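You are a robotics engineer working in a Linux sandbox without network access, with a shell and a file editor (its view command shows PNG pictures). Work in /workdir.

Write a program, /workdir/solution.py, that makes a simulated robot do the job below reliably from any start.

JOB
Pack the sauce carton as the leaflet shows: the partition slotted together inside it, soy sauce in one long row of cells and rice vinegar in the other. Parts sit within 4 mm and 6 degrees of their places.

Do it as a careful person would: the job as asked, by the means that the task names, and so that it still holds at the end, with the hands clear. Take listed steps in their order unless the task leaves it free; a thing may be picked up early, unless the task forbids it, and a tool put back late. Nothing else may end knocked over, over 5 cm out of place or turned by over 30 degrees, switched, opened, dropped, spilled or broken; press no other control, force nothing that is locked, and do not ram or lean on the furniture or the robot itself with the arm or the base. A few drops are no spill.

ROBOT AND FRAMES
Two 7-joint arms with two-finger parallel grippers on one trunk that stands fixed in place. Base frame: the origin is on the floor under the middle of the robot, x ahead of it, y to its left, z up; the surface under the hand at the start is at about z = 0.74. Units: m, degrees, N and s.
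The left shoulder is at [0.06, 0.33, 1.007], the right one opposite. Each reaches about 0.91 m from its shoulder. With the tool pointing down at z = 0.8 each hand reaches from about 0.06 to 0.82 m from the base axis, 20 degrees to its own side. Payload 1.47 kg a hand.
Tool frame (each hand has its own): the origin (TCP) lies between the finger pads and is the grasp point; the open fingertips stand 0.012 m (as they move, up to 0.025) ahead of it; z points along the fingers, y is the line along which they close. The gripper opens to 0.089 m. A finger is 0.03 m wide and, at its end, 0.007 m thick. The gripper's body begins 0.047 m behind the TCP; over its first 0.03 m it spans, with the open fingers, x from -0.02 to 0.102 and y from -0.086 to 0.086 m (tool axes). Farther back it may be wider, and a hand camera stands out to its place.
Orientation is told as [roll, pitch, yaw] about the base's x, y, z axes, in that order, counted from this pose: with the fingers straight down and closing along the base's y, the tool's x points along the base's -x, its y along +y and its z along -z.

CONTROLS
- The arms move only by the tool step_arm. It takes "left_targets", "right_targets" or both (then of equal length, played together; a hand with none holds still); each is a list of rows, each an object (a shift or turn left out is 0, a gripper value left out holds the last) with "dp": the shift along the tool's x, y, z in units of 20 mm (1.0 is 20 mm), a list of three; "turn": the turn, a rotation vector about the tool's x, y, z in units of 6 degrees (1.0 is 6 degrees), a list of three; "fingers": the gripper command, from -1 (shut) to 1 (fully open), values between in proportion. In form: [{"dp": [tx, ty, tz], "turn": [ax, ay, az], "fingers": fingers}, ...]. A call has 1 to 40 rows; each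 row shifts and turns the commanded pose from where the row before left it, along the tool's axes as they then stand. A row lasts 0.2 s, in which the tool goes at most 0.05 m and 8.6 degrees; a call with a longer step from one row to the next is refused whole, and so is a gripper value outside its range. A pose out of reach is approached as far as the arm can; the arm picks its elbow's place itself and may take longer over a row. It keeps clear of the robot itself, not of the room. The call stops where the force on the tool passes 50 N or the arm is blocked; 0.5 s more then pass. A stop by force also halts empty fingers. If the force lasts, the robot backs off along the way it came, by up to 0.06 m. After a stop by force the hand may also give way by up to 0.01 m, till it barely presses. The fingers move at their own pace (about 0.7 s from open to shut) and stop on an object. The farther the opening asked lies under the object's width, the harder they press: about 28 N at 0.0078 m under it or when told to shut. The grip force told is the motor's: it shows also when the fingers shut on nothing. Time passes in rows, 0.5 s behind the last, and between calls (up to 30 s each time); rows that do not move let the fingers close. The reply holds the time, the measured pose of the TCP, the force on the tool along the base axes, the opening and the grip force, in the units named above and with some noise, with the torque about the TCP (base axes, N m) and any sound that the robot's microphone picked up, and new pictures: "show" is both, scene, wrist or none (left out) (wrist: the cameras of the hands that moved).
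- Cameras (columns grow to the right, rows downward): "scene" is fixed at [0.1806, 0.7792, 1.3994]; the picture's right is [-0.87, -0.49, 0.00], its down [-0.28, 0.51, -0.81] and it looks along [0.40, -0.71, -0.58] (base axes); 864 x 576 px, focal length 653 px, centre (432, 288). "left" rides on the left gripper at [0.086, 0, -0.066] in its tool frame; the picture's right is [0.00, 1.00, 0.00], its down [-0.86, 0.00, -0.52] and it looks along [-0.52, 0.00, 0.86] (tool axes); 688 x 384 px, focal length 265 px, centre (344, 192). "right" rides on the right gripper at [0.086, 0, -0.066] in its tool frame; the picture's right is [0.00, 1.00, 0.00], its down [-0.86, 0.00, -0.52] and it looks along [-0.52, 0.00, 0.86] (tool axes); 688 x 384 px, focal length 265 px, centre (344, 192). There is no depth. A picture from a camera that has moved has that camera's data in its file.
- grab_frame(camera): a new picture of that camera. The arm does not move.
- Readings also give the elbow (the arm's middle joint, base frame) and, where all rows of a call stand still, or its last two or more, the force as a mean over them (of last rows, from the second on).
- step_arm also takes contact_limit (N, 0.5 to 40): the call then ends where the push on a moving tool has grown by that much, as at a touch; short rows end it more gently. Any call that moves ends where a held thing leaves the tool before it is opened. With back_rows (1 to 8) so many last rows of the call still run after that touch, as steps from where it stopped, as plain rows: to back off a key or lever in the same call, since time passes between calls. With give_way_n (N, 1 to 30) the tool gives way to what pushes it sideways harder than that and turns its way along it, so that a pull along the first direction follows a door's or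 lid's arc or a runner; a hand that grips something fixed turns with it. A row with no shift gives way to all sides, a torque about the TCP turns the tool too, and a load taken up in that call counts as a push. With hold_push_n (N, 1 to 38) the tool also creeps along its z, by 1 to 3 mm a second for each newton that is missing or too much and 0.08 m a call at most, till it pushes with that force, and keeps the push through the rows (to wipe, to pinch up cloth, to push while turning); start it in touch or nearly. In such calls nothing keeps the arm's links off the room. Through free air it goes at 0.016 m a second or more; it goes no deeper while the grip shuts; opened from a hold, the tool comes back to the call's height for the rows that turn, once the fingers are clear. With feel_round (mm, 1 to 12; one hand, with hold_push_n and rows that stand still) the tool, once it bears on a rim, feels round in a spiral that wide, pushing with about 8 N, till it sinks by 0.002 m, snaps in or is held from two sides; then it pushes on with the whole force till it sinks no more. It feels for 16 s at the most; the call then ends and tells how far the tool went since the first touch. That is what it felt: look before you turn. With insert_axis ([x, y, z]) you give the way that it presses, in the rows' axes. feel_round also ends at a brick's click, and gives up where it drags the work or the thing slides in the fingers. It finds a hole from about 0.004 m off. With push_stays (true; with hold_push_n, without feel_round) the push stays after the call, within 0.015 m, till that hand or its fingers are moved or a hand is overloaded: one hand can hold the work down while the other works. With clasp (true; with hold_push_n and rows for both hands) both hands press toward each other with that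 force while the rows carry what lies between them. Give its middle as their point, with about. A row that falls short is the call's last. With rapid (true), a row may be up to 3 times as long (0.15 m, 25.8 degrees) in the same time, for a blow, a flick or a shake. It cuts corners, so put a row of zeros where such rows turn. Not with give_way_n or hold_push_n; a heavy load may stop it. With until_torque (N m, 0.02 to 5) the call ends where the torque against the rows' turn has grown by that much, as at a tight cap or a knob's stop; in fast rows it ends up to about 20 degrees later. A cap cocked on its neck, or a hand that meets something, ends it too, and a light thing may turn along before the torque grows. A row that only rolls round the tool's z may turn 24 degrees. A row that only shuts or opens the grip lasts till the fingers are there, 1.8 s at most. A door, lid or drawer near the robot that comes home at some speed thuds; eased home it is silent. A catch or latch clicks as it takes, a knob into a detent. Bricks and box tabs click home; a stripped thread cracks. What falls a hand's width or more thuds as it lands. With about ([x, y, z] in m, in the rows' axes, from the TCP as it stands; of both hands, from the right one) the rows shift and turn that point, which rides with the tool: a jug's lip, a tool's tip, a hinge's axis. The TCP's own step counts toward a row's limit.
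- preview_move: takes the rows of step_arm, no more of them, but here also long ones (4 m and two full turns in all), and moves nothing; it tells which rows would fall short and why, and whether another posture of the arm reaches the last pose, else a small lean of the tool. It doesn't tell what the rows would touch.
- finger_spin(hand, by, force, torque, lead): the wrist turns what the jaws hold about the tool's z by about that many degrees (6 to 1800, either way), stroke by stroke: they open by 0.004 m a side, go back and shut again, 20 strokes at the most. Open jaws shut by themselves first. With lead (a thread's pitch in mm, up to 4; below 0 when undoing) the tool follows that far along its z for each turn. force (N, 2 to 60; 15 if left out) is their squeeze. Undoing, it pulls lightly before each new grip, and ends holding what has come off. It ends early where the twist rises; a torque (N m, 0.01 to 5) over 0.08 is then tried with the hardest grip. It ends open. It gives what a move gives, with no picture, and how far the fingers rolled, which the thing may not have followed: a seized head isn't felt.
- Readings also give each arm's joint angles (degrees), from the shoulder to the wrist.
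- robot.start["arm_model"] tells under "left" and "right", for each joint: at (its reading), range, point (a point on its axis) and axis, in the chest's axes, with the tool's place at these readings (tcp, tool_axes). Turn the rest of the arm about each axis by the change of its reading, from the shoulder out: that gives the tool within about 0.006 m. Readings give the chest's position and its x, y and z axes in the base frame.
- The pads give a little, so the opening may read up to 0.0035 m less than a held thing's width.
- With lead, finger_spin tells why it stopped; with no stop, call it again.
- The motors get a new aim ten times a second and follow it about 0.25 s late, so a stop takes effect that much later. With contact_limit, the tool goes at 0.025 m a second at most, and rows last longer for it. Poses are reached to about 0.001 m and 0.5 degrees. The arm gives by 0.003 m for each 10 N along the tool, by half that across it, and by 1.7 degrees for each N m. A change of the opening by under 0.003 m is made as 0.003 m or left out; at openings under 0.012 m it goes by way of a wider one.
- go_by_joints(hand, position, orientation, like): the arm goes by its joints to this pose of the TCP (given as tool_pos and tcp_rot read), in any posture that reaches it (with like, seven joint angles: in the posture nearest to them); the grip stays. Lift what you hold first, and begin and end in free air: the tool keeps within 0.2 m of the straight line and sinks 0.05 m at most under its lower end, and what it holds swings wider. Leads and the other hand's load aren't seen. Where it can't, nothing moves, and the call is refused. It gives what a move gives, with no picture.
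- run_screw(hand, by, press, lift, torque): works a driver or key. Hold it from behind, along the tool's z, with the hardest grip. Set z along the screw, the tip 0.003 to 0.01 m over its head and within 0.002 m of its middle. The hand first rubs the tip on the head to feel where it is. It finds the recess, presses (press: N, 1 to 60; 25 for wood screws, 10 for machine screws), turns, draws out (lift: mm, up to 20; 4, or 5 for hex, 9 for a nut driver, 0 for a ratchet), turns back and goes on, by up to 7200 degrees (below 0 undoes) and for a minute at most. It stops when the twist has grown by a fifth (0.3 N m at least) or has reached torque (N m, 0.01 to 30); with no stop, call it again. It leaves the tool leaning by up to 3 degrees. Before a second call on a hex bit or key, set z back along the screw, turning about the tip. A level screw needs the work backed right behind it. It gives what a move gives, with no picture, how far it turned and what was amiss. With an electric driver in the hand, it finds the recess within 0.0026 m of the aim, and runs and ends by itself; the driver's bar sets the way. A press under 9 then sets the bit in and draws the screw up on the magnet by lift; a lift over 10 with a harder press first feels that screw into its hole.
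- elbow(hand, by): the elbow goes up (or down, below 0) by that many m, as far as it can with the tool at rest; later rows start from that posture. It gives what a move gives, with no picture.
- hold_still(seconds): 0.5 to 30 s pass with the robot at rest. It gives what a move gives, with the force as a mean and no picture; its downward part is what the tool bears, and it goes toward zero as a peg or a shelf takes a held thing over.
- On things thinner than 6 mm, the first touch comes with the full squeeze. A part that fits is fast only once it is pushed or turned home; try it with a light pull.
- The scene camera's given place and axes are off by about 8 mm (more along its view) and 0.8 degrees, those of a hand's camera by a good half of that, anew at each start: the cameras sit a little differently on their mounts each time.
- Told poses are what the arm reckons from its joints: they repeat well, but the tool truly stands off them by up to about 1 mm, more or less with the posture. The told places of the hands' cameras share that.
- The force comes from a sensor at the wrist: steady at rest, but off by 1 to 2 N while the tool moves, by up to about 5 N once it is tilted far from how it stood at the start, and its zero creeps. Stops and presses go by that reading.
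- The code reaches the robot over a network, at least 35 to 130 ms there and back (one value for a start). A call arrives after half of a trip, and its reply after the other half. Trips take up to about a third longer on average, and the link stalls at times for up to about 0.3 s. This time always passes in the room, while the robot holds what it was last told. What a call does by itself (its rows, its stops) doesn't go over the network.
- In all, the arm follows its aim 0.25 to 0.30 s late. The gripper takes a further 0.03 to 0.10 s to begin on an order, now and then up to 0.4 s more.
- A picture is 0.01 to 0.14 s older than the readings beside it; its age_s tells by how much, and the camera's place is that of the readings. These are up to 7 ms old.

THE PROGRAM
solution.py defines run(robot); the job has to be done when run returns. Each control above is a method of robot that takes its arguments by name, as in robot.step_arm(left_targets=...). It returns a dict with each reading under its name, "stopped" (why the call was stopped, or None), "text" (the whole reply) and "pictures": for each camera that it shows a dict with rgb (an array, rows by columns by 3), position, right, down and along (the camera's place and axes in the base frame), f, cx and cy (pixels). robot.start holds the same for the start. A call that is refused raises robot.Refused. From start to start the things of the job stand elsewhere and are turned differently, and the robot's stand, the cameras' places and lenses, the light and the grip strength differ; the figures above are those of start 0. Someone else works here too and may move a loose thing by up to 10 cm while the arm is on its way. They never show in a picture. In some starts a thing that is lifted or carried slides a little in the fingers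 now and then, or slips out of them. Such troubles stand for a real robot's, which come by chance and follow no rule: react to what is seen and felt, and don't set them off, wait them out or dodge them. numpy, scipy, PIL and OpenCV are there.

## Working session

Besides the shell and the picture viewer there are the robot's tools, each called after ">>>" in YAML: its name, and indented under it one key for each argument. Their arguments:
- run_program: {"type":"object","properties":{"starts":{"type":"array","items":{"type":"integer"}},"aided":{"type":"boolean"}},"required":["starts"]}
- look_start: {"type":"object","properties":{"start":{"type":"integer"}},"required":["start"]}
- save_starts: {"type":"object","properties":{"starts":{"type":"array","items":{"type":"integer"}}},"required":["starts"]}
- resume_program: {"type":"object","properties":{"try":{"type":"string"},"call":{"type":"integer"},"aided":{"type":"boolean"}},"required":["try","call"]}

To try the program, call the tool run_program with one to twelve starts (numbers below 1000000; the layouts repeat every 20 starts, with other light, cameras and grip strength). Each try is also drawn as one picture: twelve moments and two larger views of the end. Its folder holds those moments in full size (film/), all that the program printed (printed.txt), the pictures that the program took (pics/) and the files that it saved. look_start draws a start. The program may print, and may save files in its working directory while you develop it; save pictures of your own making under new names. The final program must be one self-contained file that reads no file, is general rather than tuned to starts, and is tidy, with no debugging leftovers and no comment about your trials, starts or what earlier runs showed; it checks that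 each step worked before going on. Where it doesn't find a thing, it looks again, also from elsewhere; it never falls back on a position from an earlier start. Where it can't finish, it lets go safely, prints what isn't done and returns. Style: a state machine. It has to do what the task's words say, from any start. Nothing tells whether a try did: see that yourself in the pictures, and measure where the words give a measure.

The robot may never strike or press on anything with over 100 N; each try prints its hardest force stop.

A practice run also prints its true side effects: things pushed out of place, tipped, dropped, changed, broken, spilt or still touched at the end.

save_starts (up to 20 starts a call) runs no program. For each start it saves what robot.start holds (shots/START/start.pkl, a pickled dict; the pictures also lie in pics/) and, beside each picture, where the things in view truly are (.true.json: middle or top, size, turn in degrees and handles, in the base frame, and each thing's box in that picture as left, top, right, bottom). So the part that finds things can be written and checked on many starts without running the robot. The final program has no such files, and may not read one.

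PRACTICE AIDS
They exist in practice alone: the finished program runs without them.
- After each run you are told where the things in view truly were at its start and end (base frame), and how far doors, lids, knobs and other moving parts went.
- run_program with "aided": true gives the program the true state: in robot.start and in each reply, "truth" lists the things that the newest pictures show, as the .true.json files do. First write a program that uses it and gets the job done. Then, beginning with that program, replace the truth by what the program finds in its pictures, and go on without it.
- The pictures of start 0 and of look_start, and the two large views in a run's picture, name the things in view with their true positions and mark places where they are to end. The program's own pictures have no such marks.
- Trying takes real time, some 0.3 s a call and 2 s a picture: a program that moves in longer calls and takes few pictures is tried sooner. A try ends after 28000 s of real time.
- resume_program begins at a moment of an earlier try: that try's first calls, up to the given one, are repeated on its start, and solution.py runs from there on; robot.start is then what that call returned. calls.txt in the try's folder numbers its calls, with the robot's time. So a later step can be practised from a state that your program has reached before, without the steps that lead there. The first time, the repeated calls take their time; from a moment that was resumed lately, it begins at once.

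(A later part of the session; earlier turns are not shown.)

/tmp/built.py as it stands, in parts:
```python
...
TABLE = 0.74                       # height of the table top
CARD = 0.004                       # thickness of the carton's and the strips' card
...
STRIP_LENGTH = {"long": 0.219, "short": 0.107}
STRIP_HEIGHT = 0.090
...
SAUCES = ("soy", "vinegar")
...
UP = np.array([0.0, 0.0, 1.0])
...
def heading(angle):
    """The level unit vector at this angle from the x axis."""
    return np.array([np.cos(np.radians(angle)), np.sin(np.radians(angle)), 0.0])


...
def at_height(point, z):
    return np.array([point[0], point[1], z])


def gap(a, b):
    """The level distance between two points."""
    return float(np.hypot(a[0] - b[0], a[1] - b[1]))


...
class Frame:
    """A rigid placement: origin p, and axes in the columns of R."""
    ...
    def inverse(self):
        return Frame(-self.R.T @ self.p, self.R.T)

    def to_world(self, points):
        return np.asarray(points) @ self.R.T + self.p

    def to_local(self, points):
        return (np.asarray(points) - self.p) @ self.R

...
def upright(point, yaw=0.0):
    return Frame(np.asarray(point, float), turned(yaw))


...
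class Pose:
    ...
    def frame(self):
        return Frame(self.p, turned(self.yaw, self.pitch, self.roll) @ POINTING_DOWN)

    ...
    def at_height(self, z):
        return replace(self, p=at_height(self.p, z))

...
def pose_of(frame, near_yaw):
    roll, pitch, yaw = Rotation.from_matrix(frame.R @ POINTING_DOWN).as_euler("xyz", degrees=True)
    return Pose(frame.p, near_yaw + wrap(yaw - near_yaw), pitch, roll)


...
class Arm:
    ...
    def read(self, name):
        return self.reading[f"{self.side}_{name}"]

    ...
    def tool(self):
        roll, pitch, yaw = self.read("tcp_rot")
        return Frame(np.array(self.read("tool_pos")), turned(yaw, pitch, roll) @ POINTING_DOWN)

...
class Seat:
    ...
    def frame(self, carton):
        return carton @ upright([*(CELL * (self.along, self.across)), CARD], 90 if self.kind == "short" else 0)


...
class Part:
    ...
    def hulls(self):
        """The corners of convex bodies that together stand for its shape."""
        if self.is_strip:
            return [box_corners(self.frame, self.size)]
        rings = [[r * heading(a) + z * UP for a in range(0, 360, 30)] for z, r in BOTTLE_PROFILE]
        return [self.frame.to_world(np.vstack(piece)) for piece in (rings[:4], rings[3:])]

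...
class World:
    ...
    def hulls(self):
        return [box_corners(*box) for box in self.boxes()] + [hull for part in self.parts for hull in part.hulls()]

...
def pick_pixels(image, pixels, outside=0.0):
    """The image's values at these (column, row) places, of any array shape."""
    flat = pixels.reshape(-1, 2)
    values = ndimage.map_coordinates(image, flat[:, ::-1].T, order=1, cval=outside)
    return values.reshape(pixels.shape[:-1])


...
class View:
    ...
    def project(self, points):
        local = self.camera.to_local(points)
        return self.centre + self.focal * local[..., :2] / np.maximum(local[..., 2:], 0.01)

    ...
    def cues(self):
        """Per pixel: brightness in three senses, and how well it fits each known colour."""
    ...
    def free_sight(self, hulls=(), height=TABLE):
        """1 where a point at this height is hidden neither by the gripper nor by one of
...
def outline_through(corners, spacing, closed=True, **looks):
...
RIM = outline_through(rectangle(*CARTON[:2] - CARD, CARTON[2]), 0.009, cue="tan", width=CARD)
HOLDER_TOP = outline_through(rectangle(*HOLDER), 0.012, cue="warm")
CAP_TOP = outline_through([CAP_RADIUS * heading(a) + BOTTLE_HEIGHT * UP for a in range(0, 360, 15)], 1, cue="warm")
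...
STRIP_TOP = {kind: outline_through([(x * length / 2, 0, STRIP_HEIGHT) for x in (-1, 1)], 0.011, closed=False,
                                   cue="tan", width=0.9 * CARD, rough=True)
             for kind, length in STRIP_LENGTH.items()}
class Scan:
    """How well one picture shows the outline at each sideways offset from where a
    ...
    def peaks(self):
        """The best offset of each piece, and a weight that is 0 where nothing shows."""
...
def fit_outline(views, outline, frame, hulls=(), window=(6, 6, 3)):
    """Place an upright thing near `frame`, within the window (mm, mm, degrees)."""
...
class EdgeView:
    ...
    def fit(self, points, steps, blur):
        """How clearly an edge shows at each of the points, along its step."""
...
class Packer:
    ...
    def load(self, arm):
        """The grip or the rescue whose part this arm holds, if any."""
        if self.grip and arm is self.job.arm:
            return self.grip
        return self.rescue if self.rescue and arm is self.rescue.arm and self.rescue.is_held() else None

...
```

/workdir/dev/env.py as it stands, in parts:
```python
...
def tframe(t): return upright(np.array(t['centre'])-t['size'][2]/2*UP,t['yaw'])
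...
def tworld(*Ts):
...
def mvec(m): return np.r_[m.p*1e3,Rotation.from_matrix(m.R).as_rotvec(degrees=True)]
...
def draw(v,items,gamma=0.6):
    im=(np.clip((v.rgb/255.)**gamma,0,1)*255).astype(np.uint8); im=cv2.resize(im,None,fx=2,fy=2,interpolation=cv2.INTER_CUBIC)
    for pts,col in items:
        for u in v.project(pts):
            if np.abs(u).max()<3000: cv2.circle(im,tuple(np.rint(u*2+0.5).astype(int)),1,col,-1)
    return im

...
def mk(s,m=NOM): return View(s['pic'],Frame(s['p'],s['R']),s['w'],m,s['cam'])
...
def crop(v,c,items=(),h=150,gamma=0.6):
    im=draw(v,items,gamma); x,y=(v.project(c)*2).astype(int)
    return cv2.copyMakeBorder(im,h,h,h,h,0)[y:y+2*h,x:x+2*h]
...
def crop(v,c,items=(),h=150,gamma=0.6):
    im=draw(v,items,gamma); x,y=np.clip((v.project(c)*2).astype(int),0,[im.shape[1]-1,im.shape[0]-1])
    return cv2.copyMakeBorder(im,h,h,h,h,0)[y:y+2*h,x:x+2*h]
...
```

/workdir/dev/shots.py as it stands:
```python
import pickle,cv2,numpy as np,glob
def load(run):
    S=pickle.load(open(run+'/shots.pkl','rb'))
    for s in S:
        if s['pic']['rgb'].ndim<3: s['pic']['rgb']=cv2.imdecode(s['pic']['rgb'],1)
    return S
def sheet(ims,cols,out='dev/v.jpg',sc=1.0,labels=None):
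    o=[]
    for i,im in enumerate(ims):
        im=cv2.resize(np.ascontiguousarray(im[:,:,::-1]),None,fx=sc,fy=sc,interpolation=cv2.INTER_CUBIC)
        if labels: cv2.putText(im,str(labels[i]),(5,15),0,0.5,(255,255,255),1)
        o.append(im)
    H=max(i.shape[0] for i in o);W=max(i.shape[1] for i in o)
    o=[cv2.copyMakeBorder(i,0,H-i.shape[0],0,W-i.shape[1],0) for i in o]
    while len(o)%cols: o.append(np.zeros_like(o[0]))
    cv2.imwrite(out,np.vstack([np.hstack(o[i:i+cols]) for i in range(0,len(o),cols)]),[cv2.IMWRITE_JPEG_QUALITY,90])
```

View /workdir/dev/v.jpg

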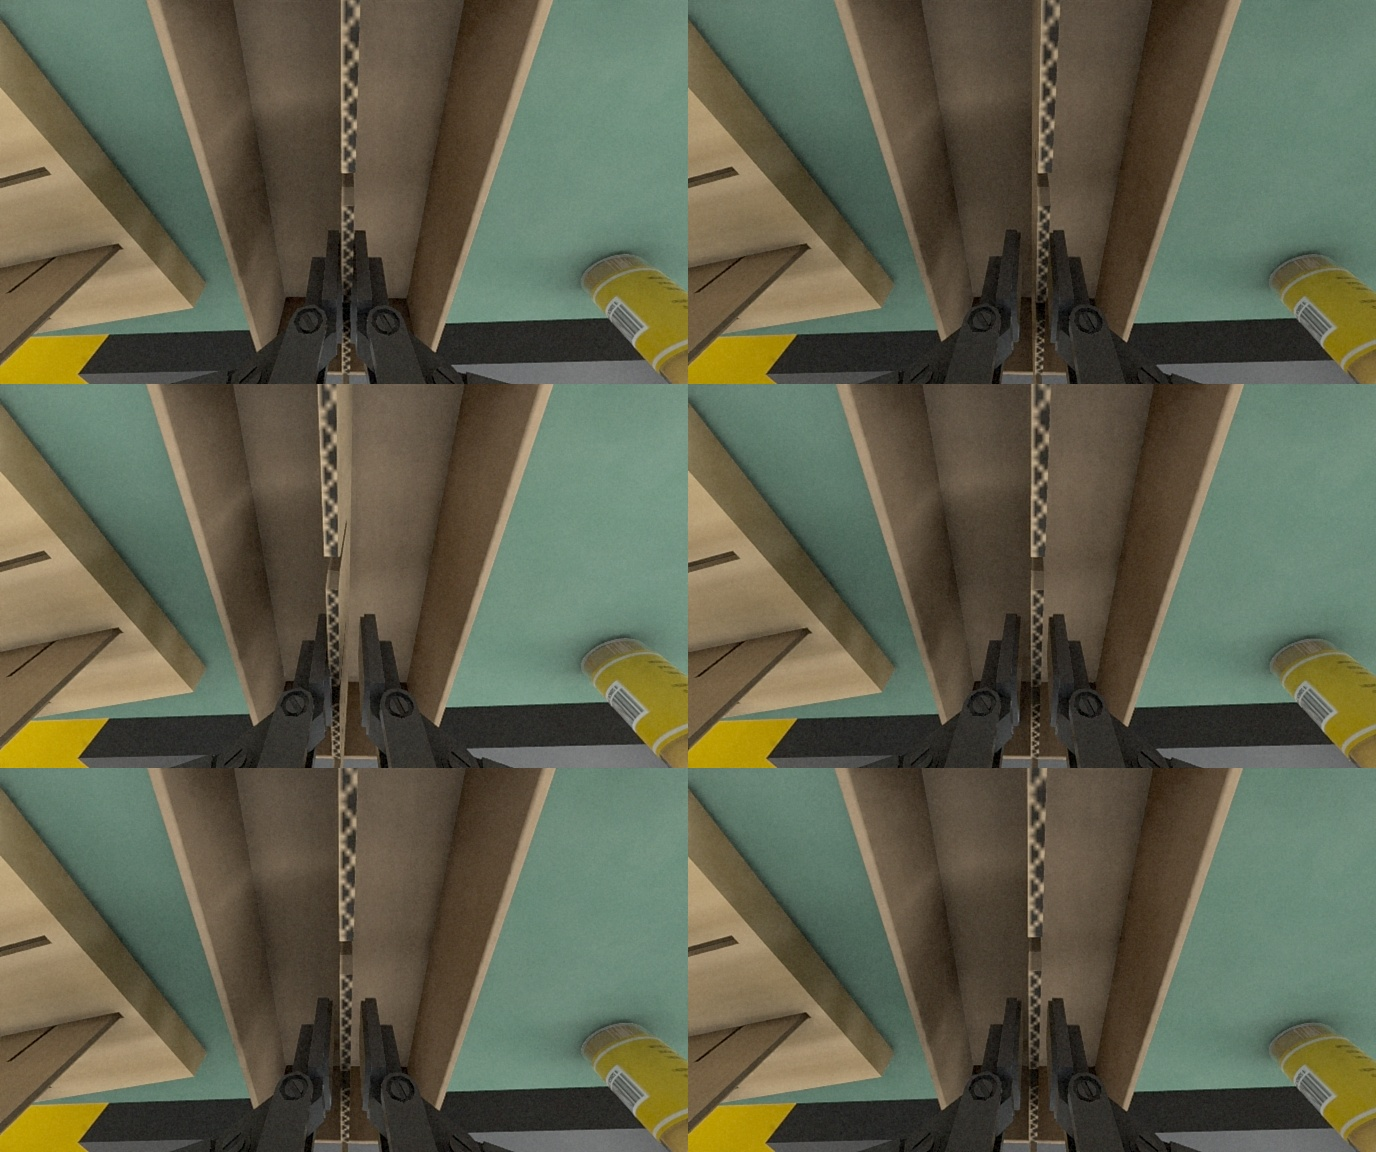

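```bash
cd /workdir; cat dev/src/d_vsearch.py; cat > /tmp/t32.py <<'E'
exec(open('/workdir/dev/env.py').read())
def sideways(view, frame):
    half = STRIP_LENGTH["long"] / 2
    offsets = np.arange(-0.009, 0.009, 0.0001)
    points = np.stack(np.meshgrid(np.arange(-half, half, 0.0004), offsets, [STRIP_HEIGHT]), axis=-1)[:, :, 0]
    pixels = view.project(frame.to_world(points))
    seen = pick_pixels(view.free_sight(), pixels).min(axis=0) > 0.5
    pattern = np.abs(np.diff(pick_pixels(view.cues["tan"], pixels[:, seen]), axis=1)).mean(axis=1)
    band = ndimage.gaussian_filter1d(pattern, 12)
    return offsets[band.argmax()], band.max()/np.median(pattern), seen.sum()
E=[]
for run in sorted(glob.glob('runs/03[0-6]_*')):
    try: S=pickle.load(open(run+'/shots.pkl','rb'))
    except Exception: continue
    out=[]
    for i,s in enumerate(S):
        if s['tag']!='release long': continue
        s['pic']['rgb']=cv2.imdecode(s['pic']['rgb'],1); v=mk(s,Frame(*s['mount']))
        t=[t for t in s['truth'] if 'long' in t['name']][0]
        ps=pose_of(v.tool,0)
        if not out: st=upright(at_height(v.tool.p,TABLE+CARD),ps.yaw)
        o,c,n=sideways(v,st)
        f=fit_outline([v], STRIP_TOP["long"], st, window=(0, 9, 0))
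        out.append('%.1f/%.1f(t%d c%.0f)'%(o*1e3,st.to_local(f.frame.p)[1]*1e3,t['tilt'],c))
    print(run[5:],round(ps.pitch),n,' '.join(out[:8]))
E
python3 /tmp/t32.py
```

```text
# ----------------------------------------------------------------------------------
# Searching the table
# ----------------------------------------------------------------------------------
MAP_STEP = 0.004
MAP = np.stack(np.meshgrid(np.arange(0.1, 1.12, MAP_STEP), np.arange(-0.84, 0.76, MAP_STEP), indexing="ij"), axis=-1)


def patch(x0, x1, y0, y1):
    """Points that fill a rectangle."""
    return np.array(list(itertools.product(*(np.linspace(a, b, int((b - a) / 0.004) + 1) for a, b in ((x0, x1), (y0, y1))))))


def border(length, width, out):
    return outline_through(rectangle(length + 2 * out, width + 2 * out, 0), 0.004, cue="").points[:, :2]


def ring(radius):
    return np.array([radius * heading(a)[:2] for a in range(0, 360, 20)])


def box_pattern(size):
    inside = patch(-size[0] / 2 + CARD, size[0] / 2 - CARD, -size[1] / 2 + CARD, size[1] / 2 - CARD)
    return [("card", size[2], 1.0, inside), ("table", size[2], -2.0, inside), ("table", size[2], 1.0, border(*size[:2], 0.008))]


def leaflet_pattern():
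    half, layers = LEAFLET[0] / 2, []
    for share in (0.04, 0.3, 0.6):
        y, z = share * LEAFLET[1:]
        beside = np.vstack([patch(side * half + side * 0.02 - 0.01, side * half + side * 0.02 + 0.01, y, y) for side in (1, -1)])
        layers += [("paper", z, 1.0, patch(-half, half, y, y)), ("table", z, -1.0, patch(-half, half, y, y)),
                   ("table", z, 0.5, beside)]
    return layers + [("table", 0.0, 1.0, patch(-half, half, -0.02, -0.01))]


def bottle_pattern(kind):
    return [(kind, BOTTLE_HEIGHT, 1.0, np.vstack([ring(0.004), ring(0.009)])), (kind, BOTTLE_HEIGHT, -1.0, ring(0.022)),
            (kind, 0.132, 0.3, ring(0.005)), (kind, 0.114, 0.3, ring(0.005)),
            ("table", 0.0, 0.5, ring(0.040)), ("table", 0.03, -0.7, ring(0.012))]


def plan_view(views, cue, height, hulls):
    """A map of the cue at this height over the table. The table counts as seen through
    a place if any picture sees it there; other cues are averaged."""
    points = np.dstack([MAP, np.full(MAP.shape[:2], TABLE + height)])
    values, weights = [], []
    for view in views:
        pixels = view.project(points).astype(np.float32)
        steep = unit(view.camera.p - points)[..., 2]
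        weights.append(cv2.remap(view.free_sight(hulls, TABLE + height), pixels, None, cv2.INTER_LINEAR) * ramp(steep, 0.3, 0.8))
        values.append(cv2.remap(view.cues[cue], pixels, None, cv2.INTER_LINEAR))
    if cue == "table":
        return np.max(np.multiply(values, np.greater(weights, 0.1)), axis=0).astype(np.float32)
    return (np.multiply(values, weights).sum(axis=0) / (np.sum(weights, axis=0) + 0.15)).astype(np.float32)


def search(views, pattern, yaws, count, apart, hulls=()):
    """The frames, with their scores and best first, at which a pattern fits the views.
    Each layer of a pattern is a cue, a height, a weight and the points to try it at."""
    maps = {layer[:2]: None for layer in pattern}
    maps = {key: plan_view(views, *key, hulls) for key in maps}
    scores = np.zeros((len(yaws), *MAP.shape[:2]), np.float32)
    for (index, yaw), (cue, height, weight, points) in itertools.product(enumerate(yaws), pattern):
        cells = np.rint(points @ turned(yaw)[:2, :2].T / MAP_STEP).astype(int)
        reach = np.abs(cells).max()
        kernel = np.zeros((2 * reach + 1, 2 * reach + 1), np.float32)
        np.add.at(kernel, tuple((cells + reach).T), weight / len(cells))
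        scores[index] += cv2.filter2D(maps[cue, height], -1, kernel, borderType=cv2.BORDER_CONSTANT)
    best, found = scores.max(axis=0), []
    for _ in range(count):
        cell = np.unravel_index(best.argmax(), best.shape)
        found.append((upright(at_height(MAP[cell], TABLE), yaws[scores[:, cell[0], cell[1]].argmax()]), best[cell]))
        best[np.linalg.norm(MAP - MAP[cell], axis=-1) < apart] = -9
    return found


def clearest_fit(views, outline, frame, hulls, window):
    """The fit to the one picture that bears out the most of the outline."""
    return max((fit_outline([view], outline, frame, hulls, window) for view in views),
               key=lambda fit: fit.seen * fit.support ** 2)


def find_box(views, size, outline, contents=(), other=None):
    """The holder or the carton, or None. The hulls of its contents are in its own frame;
    `other` is the frame of a box that is not to be taken for it."""
    for frame, score in search(views, box_pattern(size), range(0, 180, 4), 5, 0.08):
        if other and gap(frame.p, other.p) < 0.14:
            continue
        for flipped in (frame, frame @ upright(ORIGIN, 180)):
            fit = clearest_fit(views, outline, flipped, [flipped.to_world(hull) for hull in contents], (14, 14, 5))
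            if score + fit.support > 2.1 and fit.seen >= 20:
                return fit.frame
    return None


def find_leaflet(views):
    frame, score = search(views, leaflet_pattern(), range(-180, 0, 4), 1, 0.1)[0]
    if score < 2.5:
        return None
    fit = fit_outline(views, LEAFLET_EDGE, frame, window=(12, 12, 4))
    return fit.frame if fit.support > 0.3 else frame


def colour_at(views, cue, points, hulls):
    """How much of this colour the points show, in the pictures that have them in sight."""
    shares = [pick_pixels(view.cues[cue], view.project(points)).mean() for view in views
              if pick_pixels(view.free_sight(hulls, points[:, 2].min()), view.project(points)).mean() > 0.6]
    return float(np.median(shares)) if shares else None


def sight(views, part, hulls, window, support=0.45):
    """The frame of a standing part, if the pictures show it within `window` mm of where
    it is thought to be; else None. A strip's shift along itself is left as it is."""
    if part.is_strip:
        fit = fit_outline(views, STRIP_TOP[part.kind], part.frame, hulls, (0, window, window))
        return fit.frame if fit.support > 0.55 and fit.seen >= 4 else None
    fit = fit_outline(views, CAP_TOP, part.frame, hulls, (window, window, 0))
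    top = fit.frame.to_world([[*point, BOTTLE_HEIGHT] for point in ring(0.006)])
    return fit.frame if fit.support > support and fit.seen >= 8 and (colour_at(views, part.kind, top, hulls) or 0) > 0.5 else None


def sight_slot(views, holder, kind, slot, window):
    """The strip in this slot of the holder, or None."""
    part = Part(kind, holder @ upright(slot))
    nearest = sorted(views, key=lambda view: np.linalg.norm(view.camera.p - part.frame.p))[:2]
    return part if sight(nearest, part, (), window) else None


def find_standing(views, kind, hulls):
    """The bottles of a kind that stand; the weaker a find, the clearer its cap must show."""
    frames = [sight(views, Part(kind, frame), hulls, 10, max(0.45, 2.0 - score))
              for frame, score in search(views, bottle_pattern(kind), [0], 12, 0.04) if score > 1.0]
    return [Part(kind, frame) for frame in frames if frame]


def find_bare_table(views):
    """Points of the table that are bare, and not near its edge."""
    bare = cv2.erode(plan_view(views, "table", 0.0, ()), np.ones((23, 23))) > 0.3
    return [at_height(point, TABLE) for point in MAP[::8, ::8][bare[::8, ::8]]]


031_start124 0 135 -0.2/0.2(t0 c11) -0.2/0.2(t0 c11) -0.2/0.2(t0 c11)
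031_start125 0 127 -0.1/-0.2(t0 c11) -1.0/-1.1(t0 c11) -0.9/-1.1(t0 c11)
031_start126 0 133 0.1/0.3(t0 c13) -0.6/-1.3(t0 c12) -0.6/-1.3(t0 c12)
031_start127 0 128 -0.2/-0.8(t0 c6) 5.0/5.3(t3 c6) 0.2/0.6(t0 c6) 0.2/0.6(t0 c5)
031_start129 0 127 -0.6/-0.8(t0 c6) 4.4/4.2(t3 c4) -0.8/-1.0(t0 c6) -0.9/-1.0(t0 c6)
031_start130 0 112 -0.3/0.0(t0 c7) 4.9/5.2(t3 c6) -0.6/-0.3(t0 c7) -0.6/-0.4(t0 c7)
031_start131 0 112 
031_start132 0 99 -0.5/-0.6(t0 c9) -5.2/-5.4(t3 c8) 4.7/4.5(t4 c8) -0.8/-0.9(t0 c9) -0.8/-0.9(t0 c9)
031_start133 0 111 -0.5/-0.2(t0 c8) -0.5/-0.2(t0 c9) -0.6/-0.3(t0 c8)
031_start134 0 116 -0.6/-0.3(t0 c11) -0.0/0.3(t1 c12) -0.0/0.3(t1 c11)
032_start140 0 112 -0.1/0.2(t0 c7) -5.3/-5.0(t3 c7) -0.0/0.3(t0 c7) -0.0/0.3(t0 c7)
032_start141 0 118 -0.2/0.0(t0 c9) -0.4/-0.2(t0 c9) -0.4/-0.2(t0 c9)
032_start142 1 115 -0.0/-0.1(t0 c7) 0.1/-0.0(t0 c7) 0.1/-0.0(t0 c7)
032_start143 1 115 
032_start144 0 123 -0.1/0.1(t0 c10) 0.3/0.6(t0 c10) 0.3/0.6(t0 c10)
032_start145 0 126 -0.7/-0.8(t0 c12) -5.9/-6.0(t3 c11) -0.7/-0.8(t0 c12) -0.7/-0.8(t0 c12)
032_start146 0 131 -0.2/0.1(t0 c13) -5.4/-5.1(t3 c8) -5.4/-5.1(t3 c8) -5.1/-4.8(t3 c8) -5.1/-4.8(t3 c8) -4.7/-4.5(t3 c8) -4.8/-4.5(t3 c8) -0.0/0.3(t0 c8)
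032_start147 0 125 -0.2/0.2(t0 c14) -5.3/-5.0(t4 c6) -5.3/-5.0(t4 c6) -5.7/-5.4(t4 c5) -0.2/0.3(t0 c14) -0.1/0.3(t0 c14)
032_start148 0 118 -0.4/-0.1(t0 c12) 3.7/3.1(t2 c12) 4.3/3.7(t3 c12) -0.3/0.1(t0 c12) -0.3/0.1(t0 c13)
032_start149 0 150 -0.3/-0.4(t0 c7) -0.2/-0.4(t0 c5) -0.3/-0.3(t0 c5)
032_start150 0 127 -0.2/0.2(t0 c11) -0.1/0.2(t0 c11) -0.1/0.1(t0 c11)
032_start151 0 107 -0.7/-0.7(t0 c4) -0.7/-0.8(t0 c5) -0.8/-0.9(t0 c4)
033_start152 0 114 -0.2/-0.3(t0 c7) 0.1/-0.1(t0 c7) 0.1/-0.1(t0 c7)
033_start153 0 117 0.3/0.5(t0 c9) -4.8/-4.6(t3 c9) 4.9/5.2(t3 c10) 4.7/5.0(t3 c10) -1.0/-0.8(t1 c9) -1.0/-0.8(t1 c9)
033_start154 0 138 0.4/0.8(t0 c13) -4.7/-4.4(t3 c7) -0.4/-0.2(t0 c13) -0.4/-0.2(t0 c13)
033_start155 0 130 -0.4/-0.1(t0 c14) 4.3/4.5(t3 c15) -6.5/-6.2(t4 c13) -6.6/-6.3(t4 c13) -0.9/-0.5(t0 c13) -6.6/-6.3(t4 c13) 3.8/3.1(t3 c15) 3.2/3.5(t3 c15)
033_start156 0 113 -0.1/0.1(t0 c4) -5.4/-5.2(t3 c3) 5.0/5.3(t3 c4) -0.2/0.0(t0 c4) -5.4/-5.1(t3 c3) 0.5/0.8(t0 c4) 0.5/0.8(t0 c4)
033_start157 0 125 -0.1/0.1(t0 c13) 4.8/5.1(t3 c12) -1.0/-0.6(t0 c13) -1.0/-0.6(t0 c12)
033_start158 0 126 1.1/0.4(t0 c8) 6.2/5.5(t3 c7) -4.0/-3.7(t3 c7) -3.8/-3.5(t3 c7) -3.7/-3.5(t3 c7) -3.4/-3.0(t3 c7) -3.3/-3.0(t3 c7) -3.4/-3.2(t3 c7)
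033_start159 0 126 -0.4/-0.1(t0 c15) -0.4/-0.0(t0 c14) -0.4/-0.1(t0 c14)
033_start160 0 123 -0.0/0.4(t0 c11) -5.0/-4.6(t3 c7) -5.0/-4.6(t3 c7) -0.0/0.4(t0 c11) -0.0/0.4(t0 c10)
033_start163 0 112 -0.0/-0.1(t0 c6) -4.9/-5.2(t4 c6) 0.6/0.3(t0 c6) 0.6/0.4(t0 c7)
035_start152 -2 166 -0.2/-0.5(t2 c9) 0.1/-0.1(t0 c9) 0.1/-0.1(t0 c9)
035_start153 0 120 -0.2/0.0(t0 c10) 4.9/4.2(t3 c10) 0.3/0.5(t0 c10) 0.3/0.5(t0 c10)
035_start154 0 138 0.2/0.5(t0 c12) 1.4/1.7(t1 c13) 1.3/1.6(t1 c13)
035_start156 0 112 -0.2/0.0(t0 c3) 1.5/1.8(t1 c3) 1.5/1.8(t1 c4)
035_start160 -1 122 -0.2/0.2(t0 c11) 4.8/5.2(t3 c11) -0.5/-0.2(t0 c11) -0.5/-0.1(t0 c10)
035_start163 0 109 -0.0/-0.2(t0 c6) -5.1/-5.4(t3 c6) -5.1/-5.3(t3 c5) -0.8/-1.0(t0 c6) -0.8/-1.0(t0 c6)
036_start200 0 121 -0.1/0.2(t0 c11) 5.0/4.3(t3 c11) 5.0/5.3(t3 c11) -0.1/0.2(t0 c12) -0.1/0.2(t0 c11)
036_start201 0 116 -0.2/0.1(t0 c8) -5.3/-5.0(t3 c8) 5.0/5.2(t4 c9) -0.7/-0.5(t0 c8) -0.7/-0.5(t0 c8)
036_start202 0 132 0.1/0.3(t1 c6) -0.3/-0.1(t0 c6) -0.3/-0.1(t0 c6)
036_start203 0 109 -0.3/-0.5(t0 c4) -0.3/-0.4(t0 c4) -0.3/-0.5(t0 c4)
036_start204 0 129 -0.0/0.3(t0 c5) 0.1/0.4(t0 c5) 0.1/0.4(t0 c5)
036_start205 0 110 -0.0/-0.2(t0 c10) -0.3/-0.4(t0 c11) -0.2/-0.4(t0 c10)
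036_start206 0 127 -0.6/-0.3(t0 c6) 4.5/4.8(t3 c5) -0.4/-0.1(t0 c5) -0.4/-0.2(t0 c5)
036_start207 -1 131 -0.0/0.2(t0 c10) 5.0/4.3(t3 c8) -0.1/0.2(t0 c9) -0.1/0.2(t0 c9)
036_start208 0 139 -0.1/0.3(t0 c7) 1.2/1.5(t1 c5) 1.2/1.5(t1 c5)
036_start209 0 143 -0.0/-0.2(t0 c8) -0.0/-0.2(t0 c8) -0.0/-0.2(t0 c9)
036_start210 0 140 0.4/0.6(t0 c6) 2.7/3.0(t2 c6) -4.4/-4.1(t3 c6) 0.1/0.4(t0 c6) -0.7/-0.4(t0 c6) -5.2/-5.0(t3 c6) -0.6/-0.4(t0 c6) -0.5/-0.2(t0 c6)
036_start211 0 127 -0.2/-0.3(t0 c14) -2.0/-2.2(t1 c13) -2.0/-1.3(t1 c13)
```

```bash
cd /workdir; cat > /tmp/t33.py <<'E'
exec(open('/workdir/dev/env.py').read())
ims=[];lab=[]
for n,i in ((203,44),(200,51),(211,44),(207,70),(211,58),(202,85)):
    S=pickle.load(open(f'runs/036_start{n}/shots.pkl','rb')); s=S[i]; s['pic']['rgb']=cv2.imdecode(s['pic']['rgb'],1); v=mk(s,Frame(*s['mount']))
    t=min([t for t in s['truth'] if 'bottle' in t['name']],key=lambda t:gap(t['centre'],v.tool.p))
    f=upright(tframe(t).p); fit=fit_outline([v],CAP_TOP,f,(),(18,18,0))
    sc=Scan(v,CAP_TOP,fit.frame,v.free_sight((),0.89),2.0); o,w=sc.peaks()
    print(n,i,t['name'],fit.support,np.round((fit.frame.p-f.p)*1e3,1),np.round(fit.doubt,2)); print(np.round(o,1),np.round(w,1))
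    im=crop(v,f.p+0.15*UP,[(fit.frame.to_world(CAP_TOP.points),(0,255,0))],h=110); ims.append(cv2.resize(im,None,fx=2,fy=2)); lab.append(f'{n}:{i}')
sheet(ims,3,labels=lab)
E
python3 /tmp/t33.py
```

```text
203 44 soy sauce bottle 0.5416666666666666 [ 0.7 -0.1  0. ] [0.32 0.27 0.  ]
[-1.6 -1.5 -1.5 -0.8 -0.4  0.1  0.1 -0.  -0.2  0.   0.  -0.4 -0.3 -0.8 -1.  -1.  -1.3 -1.3 -2.  -2.   0.4  2.  -1.3 -1.2] [1. 1. 1. 1. 1. 1. 1. 1. 1. 1. 1. 1. 1. 1. 1. 1. 1. 1. 0. 0. 1. 0. 1. 1.]
200 51 soy sauce bottle 0.5833333333333334 [-0.8  0.1  0. ] [0.27 0.25 0.  ]
[ 0.1  0.1 -0.  -0.  -0.1 -0.1 -0.1 -0.7 -1.2 -1.7 -2.  -2.  -2.  -2.  -2.  -2.  -2.  -0.9  0.1 -1.2 -0.7 -0.6 -0.2  0.1] [1. 1. 1. 1. 1. 1. 1. 1. 1. 1. 0. 0. 0. 0. 0. 0. 0. 1. 1. 1. 1. 1. 1. 1.]
211 44 soy sauce bottle 0.625 [-0.2 -0.4  0. ] [0.25 0.28 0.  ]
[-0.  -0.1 -0.1  0.1  0.4 -0.  -0.4 -0.7 -1.1 -1.5  1.1  0.7  0.3 -0.4 -1.3 -1.5 -2.  -2.  -2.  -1.5 -0.3  0.2  0.1 -0.2] [1. 1. 1. 1. 1. 1. 1. 1. 1. 1. 1. 1. 1. 1. 1. 1. 0. 0. 0. 1. 1. 1. 1. 1.]
207 70 rice vinegar bottle 0.7083333333333334 [ 0.9 -0.7  0. ] [0.24 0.22 0.  ]
[-1.  -1.  -1.2 -1.1  2.   0.5 -0.  -0.1 -0.   0.  -0.1 -0.  -0.   0.  -0.  -0.2 -0.1 -0.3 -0.2  0.1  1.1  2.   0.3 -0. ] [1. 1. 1. 1. 0. 1. 1. 1. 1. 1. 1. 1. 1. 1. 1. 1. 1. 1. 1. 1. 1. 0. 1. 1.]
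211 58 soy sauce bottle 0.6666666666666666 [ 0.8 -0.3  0. ] [0.3  0.25 0.  ]
[-0.7 -0.3 -0.   0.1 -0.1 -0.  -0.3 -0.  -0.5 -0.9 -1.2 -1.5 -1.5 -2.  -2.  -2.  -2.  -0.6 -2.  -0.2 -0.5 -0.4 -0.1 -0.4] [1. 1. 1. 1. 1. 1. 1. 1. 1. 1. 1. 1. 1. 0. 0. 0. 0. 1. 0. 1. 1. 1. 1. 1.]
202 85 soy sauce bottle 0.7083333333333334 [0.9 0.6 0. ] [0.34 0.27 0.  ]
[-1.9 -1.9 -2.  -1.9 -1.7 -1.2  1.1 -0.  -0.3 -0.2 -0.4 -0.5 -0.1 -0.2 -0.5 -0.8  0.   0.3 -0.2 -0.5 -0.5 -0.2  1.8 -2. ] [0. 0. 0. 0. 1. 1. 1. 1. 1. 1. 1. 1. 1. 1. 1. 1. 1. 1. 1. 1. 1. 1. 0. 0.]
```

View /workdir/dev/v.jpg

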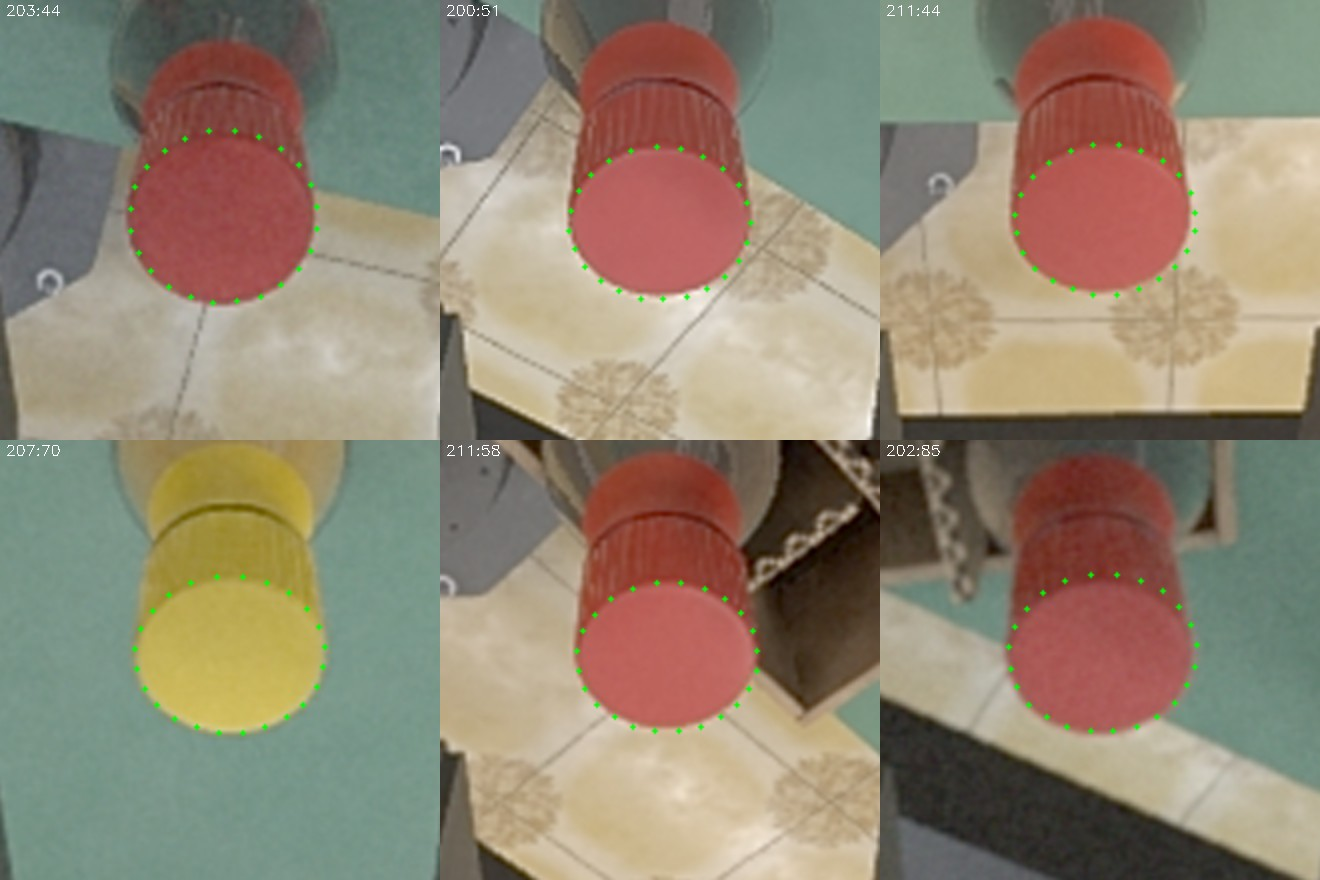

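```bash
cd /workdir; cat > /tmp/t34.py <<'E'
exec(open('/workdir/dev/env.py').read())
D=[]
for run in sorted(glob.glob('runs/03[26]_*')):
    S=pickle.load(open(run+'/shots.pkl','rb')); k=0
    for i,s in enumerate(S):
        tag=s['tag'].split()
        if len(tag)>1 and tag[0] in('pick','check') and tag[1] in SAUCES and s['w']>0.04 and i<130:
            s['pic']['rgb']=cv2.imdecode(s['pic']['rgb'],1); v=mk(s,Frame(*s['mount']))
            T=[t for t in s['truth'] if 'bottle' in t['name']]
            if not T: continue
            t=min(T,key=lambda t:gap(t['centre'],v.tool.p))
            if gap(t['centre'],v.tool.p)>0.02 or t['tilt']>1: continue
            f=upright(tframe(t).p); row=[]
            for r,h in ((0.0133,0.150),(0.0131,0.150),(0.0129,0.150),(0.0127,0.150),(0.0129,0.1495),(0.0131,0.1495)):
                O=outline_through([r * heading(a) + h * UP for a in range(0, 360, 15)], 1, cue="warm")
                fit=fit_outline([v],O,f,(),(18,18,0)); hd=pose_of(v.tool,0).yaw
                row.append([fit.support,(fit.frame.p-f.p)@heading(hd)*1e3,(fit.frame.p-f.p)@heading(hd+90)*1e3])
            D.append(row)
D=np.array(D); print(D.shape)
for k in range(D.shape[1]): print(k,np.round(np.percentile(D[:,k,0],[0,1,5,25,50]),2),'bias',np.round(D[:,k,1:].mean(0),2),'sd',np.round(D[:,k,1:].std(0),2),'max',np.round(np.abs(D[:,k,1:]).max(0),2))
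E
python3 /tmp/t34.py
```

```text
(368, 6, 3)
0 [0.54 0.61 0.79 0.88 0.92] bias [0.09 0.17] sd [0.74 0.76] max [3.28 3.07]
1 [0.67 0.71 0.75 0.83 0.88] bias [0.16 0.17] sd [0.74 0.75] max [3.33 3.07]
2 [0.42 0.58 0.67 0.75 0.79] bias [0.18 0.17] sd [0.75 0.75] max [3.28 3.07]
3 [0.42 0.46 0.5  0.58 0.62] bias [0.15 0.21] sd [0.79 0.81] max [3.11 3.17]
4 [0.38 0.58 0.62 0.75 0.79] bias [0.48 0.17] sd [0.75 0.74] max [3.57 3.04]
5 [0.67 0.67 0.75 0.83 0.88] bias [0.47 0.17] sd [0.73 0.75] max [3.65 3.06]
```

```bash
cd /workdir; python3 - <<'E'
import re
s=open('/tmp/t34.py').read()
s=s.replace("((0.0133,0.150),(0.0131,0.150),(0.0129,0.150),(0.0127,0.150),(0.0129,0.1495),(0.0131,0.1495))","((0.0132,0.150),)")
s=s.replace("            D.append(row)","            D.append(row)\n            if np.abs(row[0][1:]).max()>1.9: print(run,i,s['tag'],s['cam'],np.round(row[0],2),t['tilt'],t['centre'],round(pose_of(v.tool,0).pitch))")
exec(s)
E
```

```text
runs/032_start145 62 check soy right [ 0.92 -0.03 -1.96] 0 [0.665, 0.054, 0.819] 40
runs/036_start203 68 check vinegar right [ 0.92 -0.5  -2.02] 0 [0.571, 0.044, 0.819] 0
runs/036_start210 56 pick soy right [0.88 2.62 2.44] 0 [0.536, -0.031, 0.815] 0
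runs/036_start210 60 check soy right [0.92 2.53 1.94] 0 [0.488, 0.134, 0.819] 1
runs/036_start210 61 pick soy right [0.88 2.6  1.94] 0 [0.53, -0.146, 0.815] 0
runs/036_start210 65 check soy right [0.96 3.05 1.61] 0 [0.432, 0.139, 0.819] 0
runs/036_start210 66 pick soy right [0.88 2.45 3.05] 0 [0.399, -0.252, 0.815] 0
runs/036_start210 70 check soy right [0.88 2.66 2.34] 0 [0.374, 0.142, 0.819] 0
runs/036_start210 75 check soy right [0.88 2.09 0.25] 0 [0.32, 0.148, 0.819] 40
runs/036_start210 76 pick vinegar right [0.88 1.9  2.91] 0 [0.305, -0.104, 0.815] 0
runs/036_start210 80 check vinegar right [0.96 2.75 1.89] 0 [0.483, 0.078, 0.819] 0
runs/036_start210 81 pick vinegar right [0.83 2.49 2.03] 0 [0.511, -0.281, 0.815] 0
runs/036_start210 85 check vinegar right [0.92 2.63 1.35] 0 [0.427, 0.082, 0.819] 0
runs/036_start210 86 pick vinegar right [0.92 2.34 2.57] 0 [0.627, -0.277, 0.815] 0
runs/036_start210 90 check vinegar right [0.92 3.31 1.75] 0 [0.37, 0.087, 0.819] 0
runs/036_start210 91 pick vinegar right [0.92 2.86 2.72] 0 [0.418, -0.378, 0.815] 0
runs/036_start210 95 check vinegar right [0.92 2.75 1.68] 0 [0.314, 0.091, 0.819] 0
(368, 1, 3)
0 [0.62 0.67 0.79 0.88 0.92] bias [0.13 0.17] sd [0.74 0.76] max [3.31 3.05]
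```

```bash
cd /workdir; cat > /tmp/t35.py <<'E'
exec(open('/workdir/dev/env.py').read())
import built
run='runs/036_start210'
S=load(run)[:16]; W=tworld(*[s['truth'] for s in S]); print(W.carton.p,W.carton.yaw,W.holder.p,W.holder.yaw)
ims=[];lab=[]
Sa=pickle.load(open(run+'/shots.pkl','rb'))
for cam in('left','right'):
    told=Frame(*[s for s in S if s['cam']==cam][0]['mount']); M=Frame(*[s for s in Sa if s['cam']==cam][-1]['mount']); print(cam,np.round(mvec(told.inverse()@M),2))
    for i,s in enumerate(S):
        if s['cam']!=cam: continue
        v=mk(s,told); ps=pose_of(v.tool,0)
        fs=[fit_outline([v],o,f,W.hulls(),(16,16,3)) for o,f in((RIM,W.carton),(HOLDER_TOP,W.holder))]
        print(' ',i,s['tag'],np.round(ps.p,2),round(ps.yaw),round(ps.pitch),[(f.seen,round(f.support,2)) for f in fs])
        if cam=='right':
            v.mount=M; ims.append(draw(v,[(W.carton.to_world(RIM.points),(255,0,0)),(W.holder.to_world(HOLDER_TOP.points),(255,0,0))])); lab.append(i)
sheet(ims,3,sc=0.45,labels=lab)
E
python3 /tmp/t35.py
```

```text
[0.405 0.112 0.74 ] 175.0 [0.399 0.385 0.74 ] -80.0
left [ -0.12  -2.23 -10.32   0.11  -0.32  -0.31]
  0 survey [0.34 0.4  1.1 ] -166 31 [(61, np.float64(0.92)), (47, np.float64(0.51))]
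  1 survey [0.59 0.39 1.1 ] -174 31 [(17, np.float64(0.94)), (42, np.float64(0.74))]
  2 survey [0.67 0.12 1.1 ] 160 31 [(38, np.float64(0.74)), (18, np.float64(0.94))]
  3 survey [0.37 0.12 1.1 ] 146 31 [(76, np.float64(0.57)), (48, np.float64(0.71))]
  11 examine [0.42 0.13 0.99] 42 12 [(76, np.float64(0.5)), (60, np.float64(0.65))]
  12 examine [0.36 0.14 0.96] 147 20 [(76, np.float64(0.45)), (48, np.float64(0.77))]
  13 examine [0.4  0.09 0.99] -108 12 [(76, np.float64(0.5)), (14, np.float64(1.0))]
  14 examine [0.35 0.38 1.01] -171 20 [(76, np.float64(0.72)), (49, np.float64(0.24))]
  15 examine [0.39 0.42 0.99] 104 15 [(0, 0.0), (47, np.float64(0.49))]
right [ 6.48  5.38 -0.03  0.62 -0.45  0.24]
  4 survey [ 0.35 -0.46  1.1 ] 156 31 [(21, np.float64(1.0)), (0, 0.0)]
  5 survey [ 0.68 -0.37  1.1 ] 176 31 [(10, np.float64(1.0)), (0, 0.0)]
  6 survey [ 0.52 -0.14  1.1 ] -158 31 [(70, np.float64(0.97)), (44, np.float64(1.0))]
  7 survey [ 0.34 -0.24  1.1 ] -161 31 [(76, np.float64(1.0)), (31, np.float64(0.87))]
  8 examine [0.42 0.1  0.99] -23 12 [(76, np.float64(1.0)), (30, np.float64(1.0))]
  9 examine [0.38 0.07 0.96] -128 20 [(76, np.float64(1.0)), (22, np.float64(1.0))]
  10 examine [0.39 0.12 0.99] 127 12 [(76, np.float64(1.0)), (49, np.float64(1.0))]
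```

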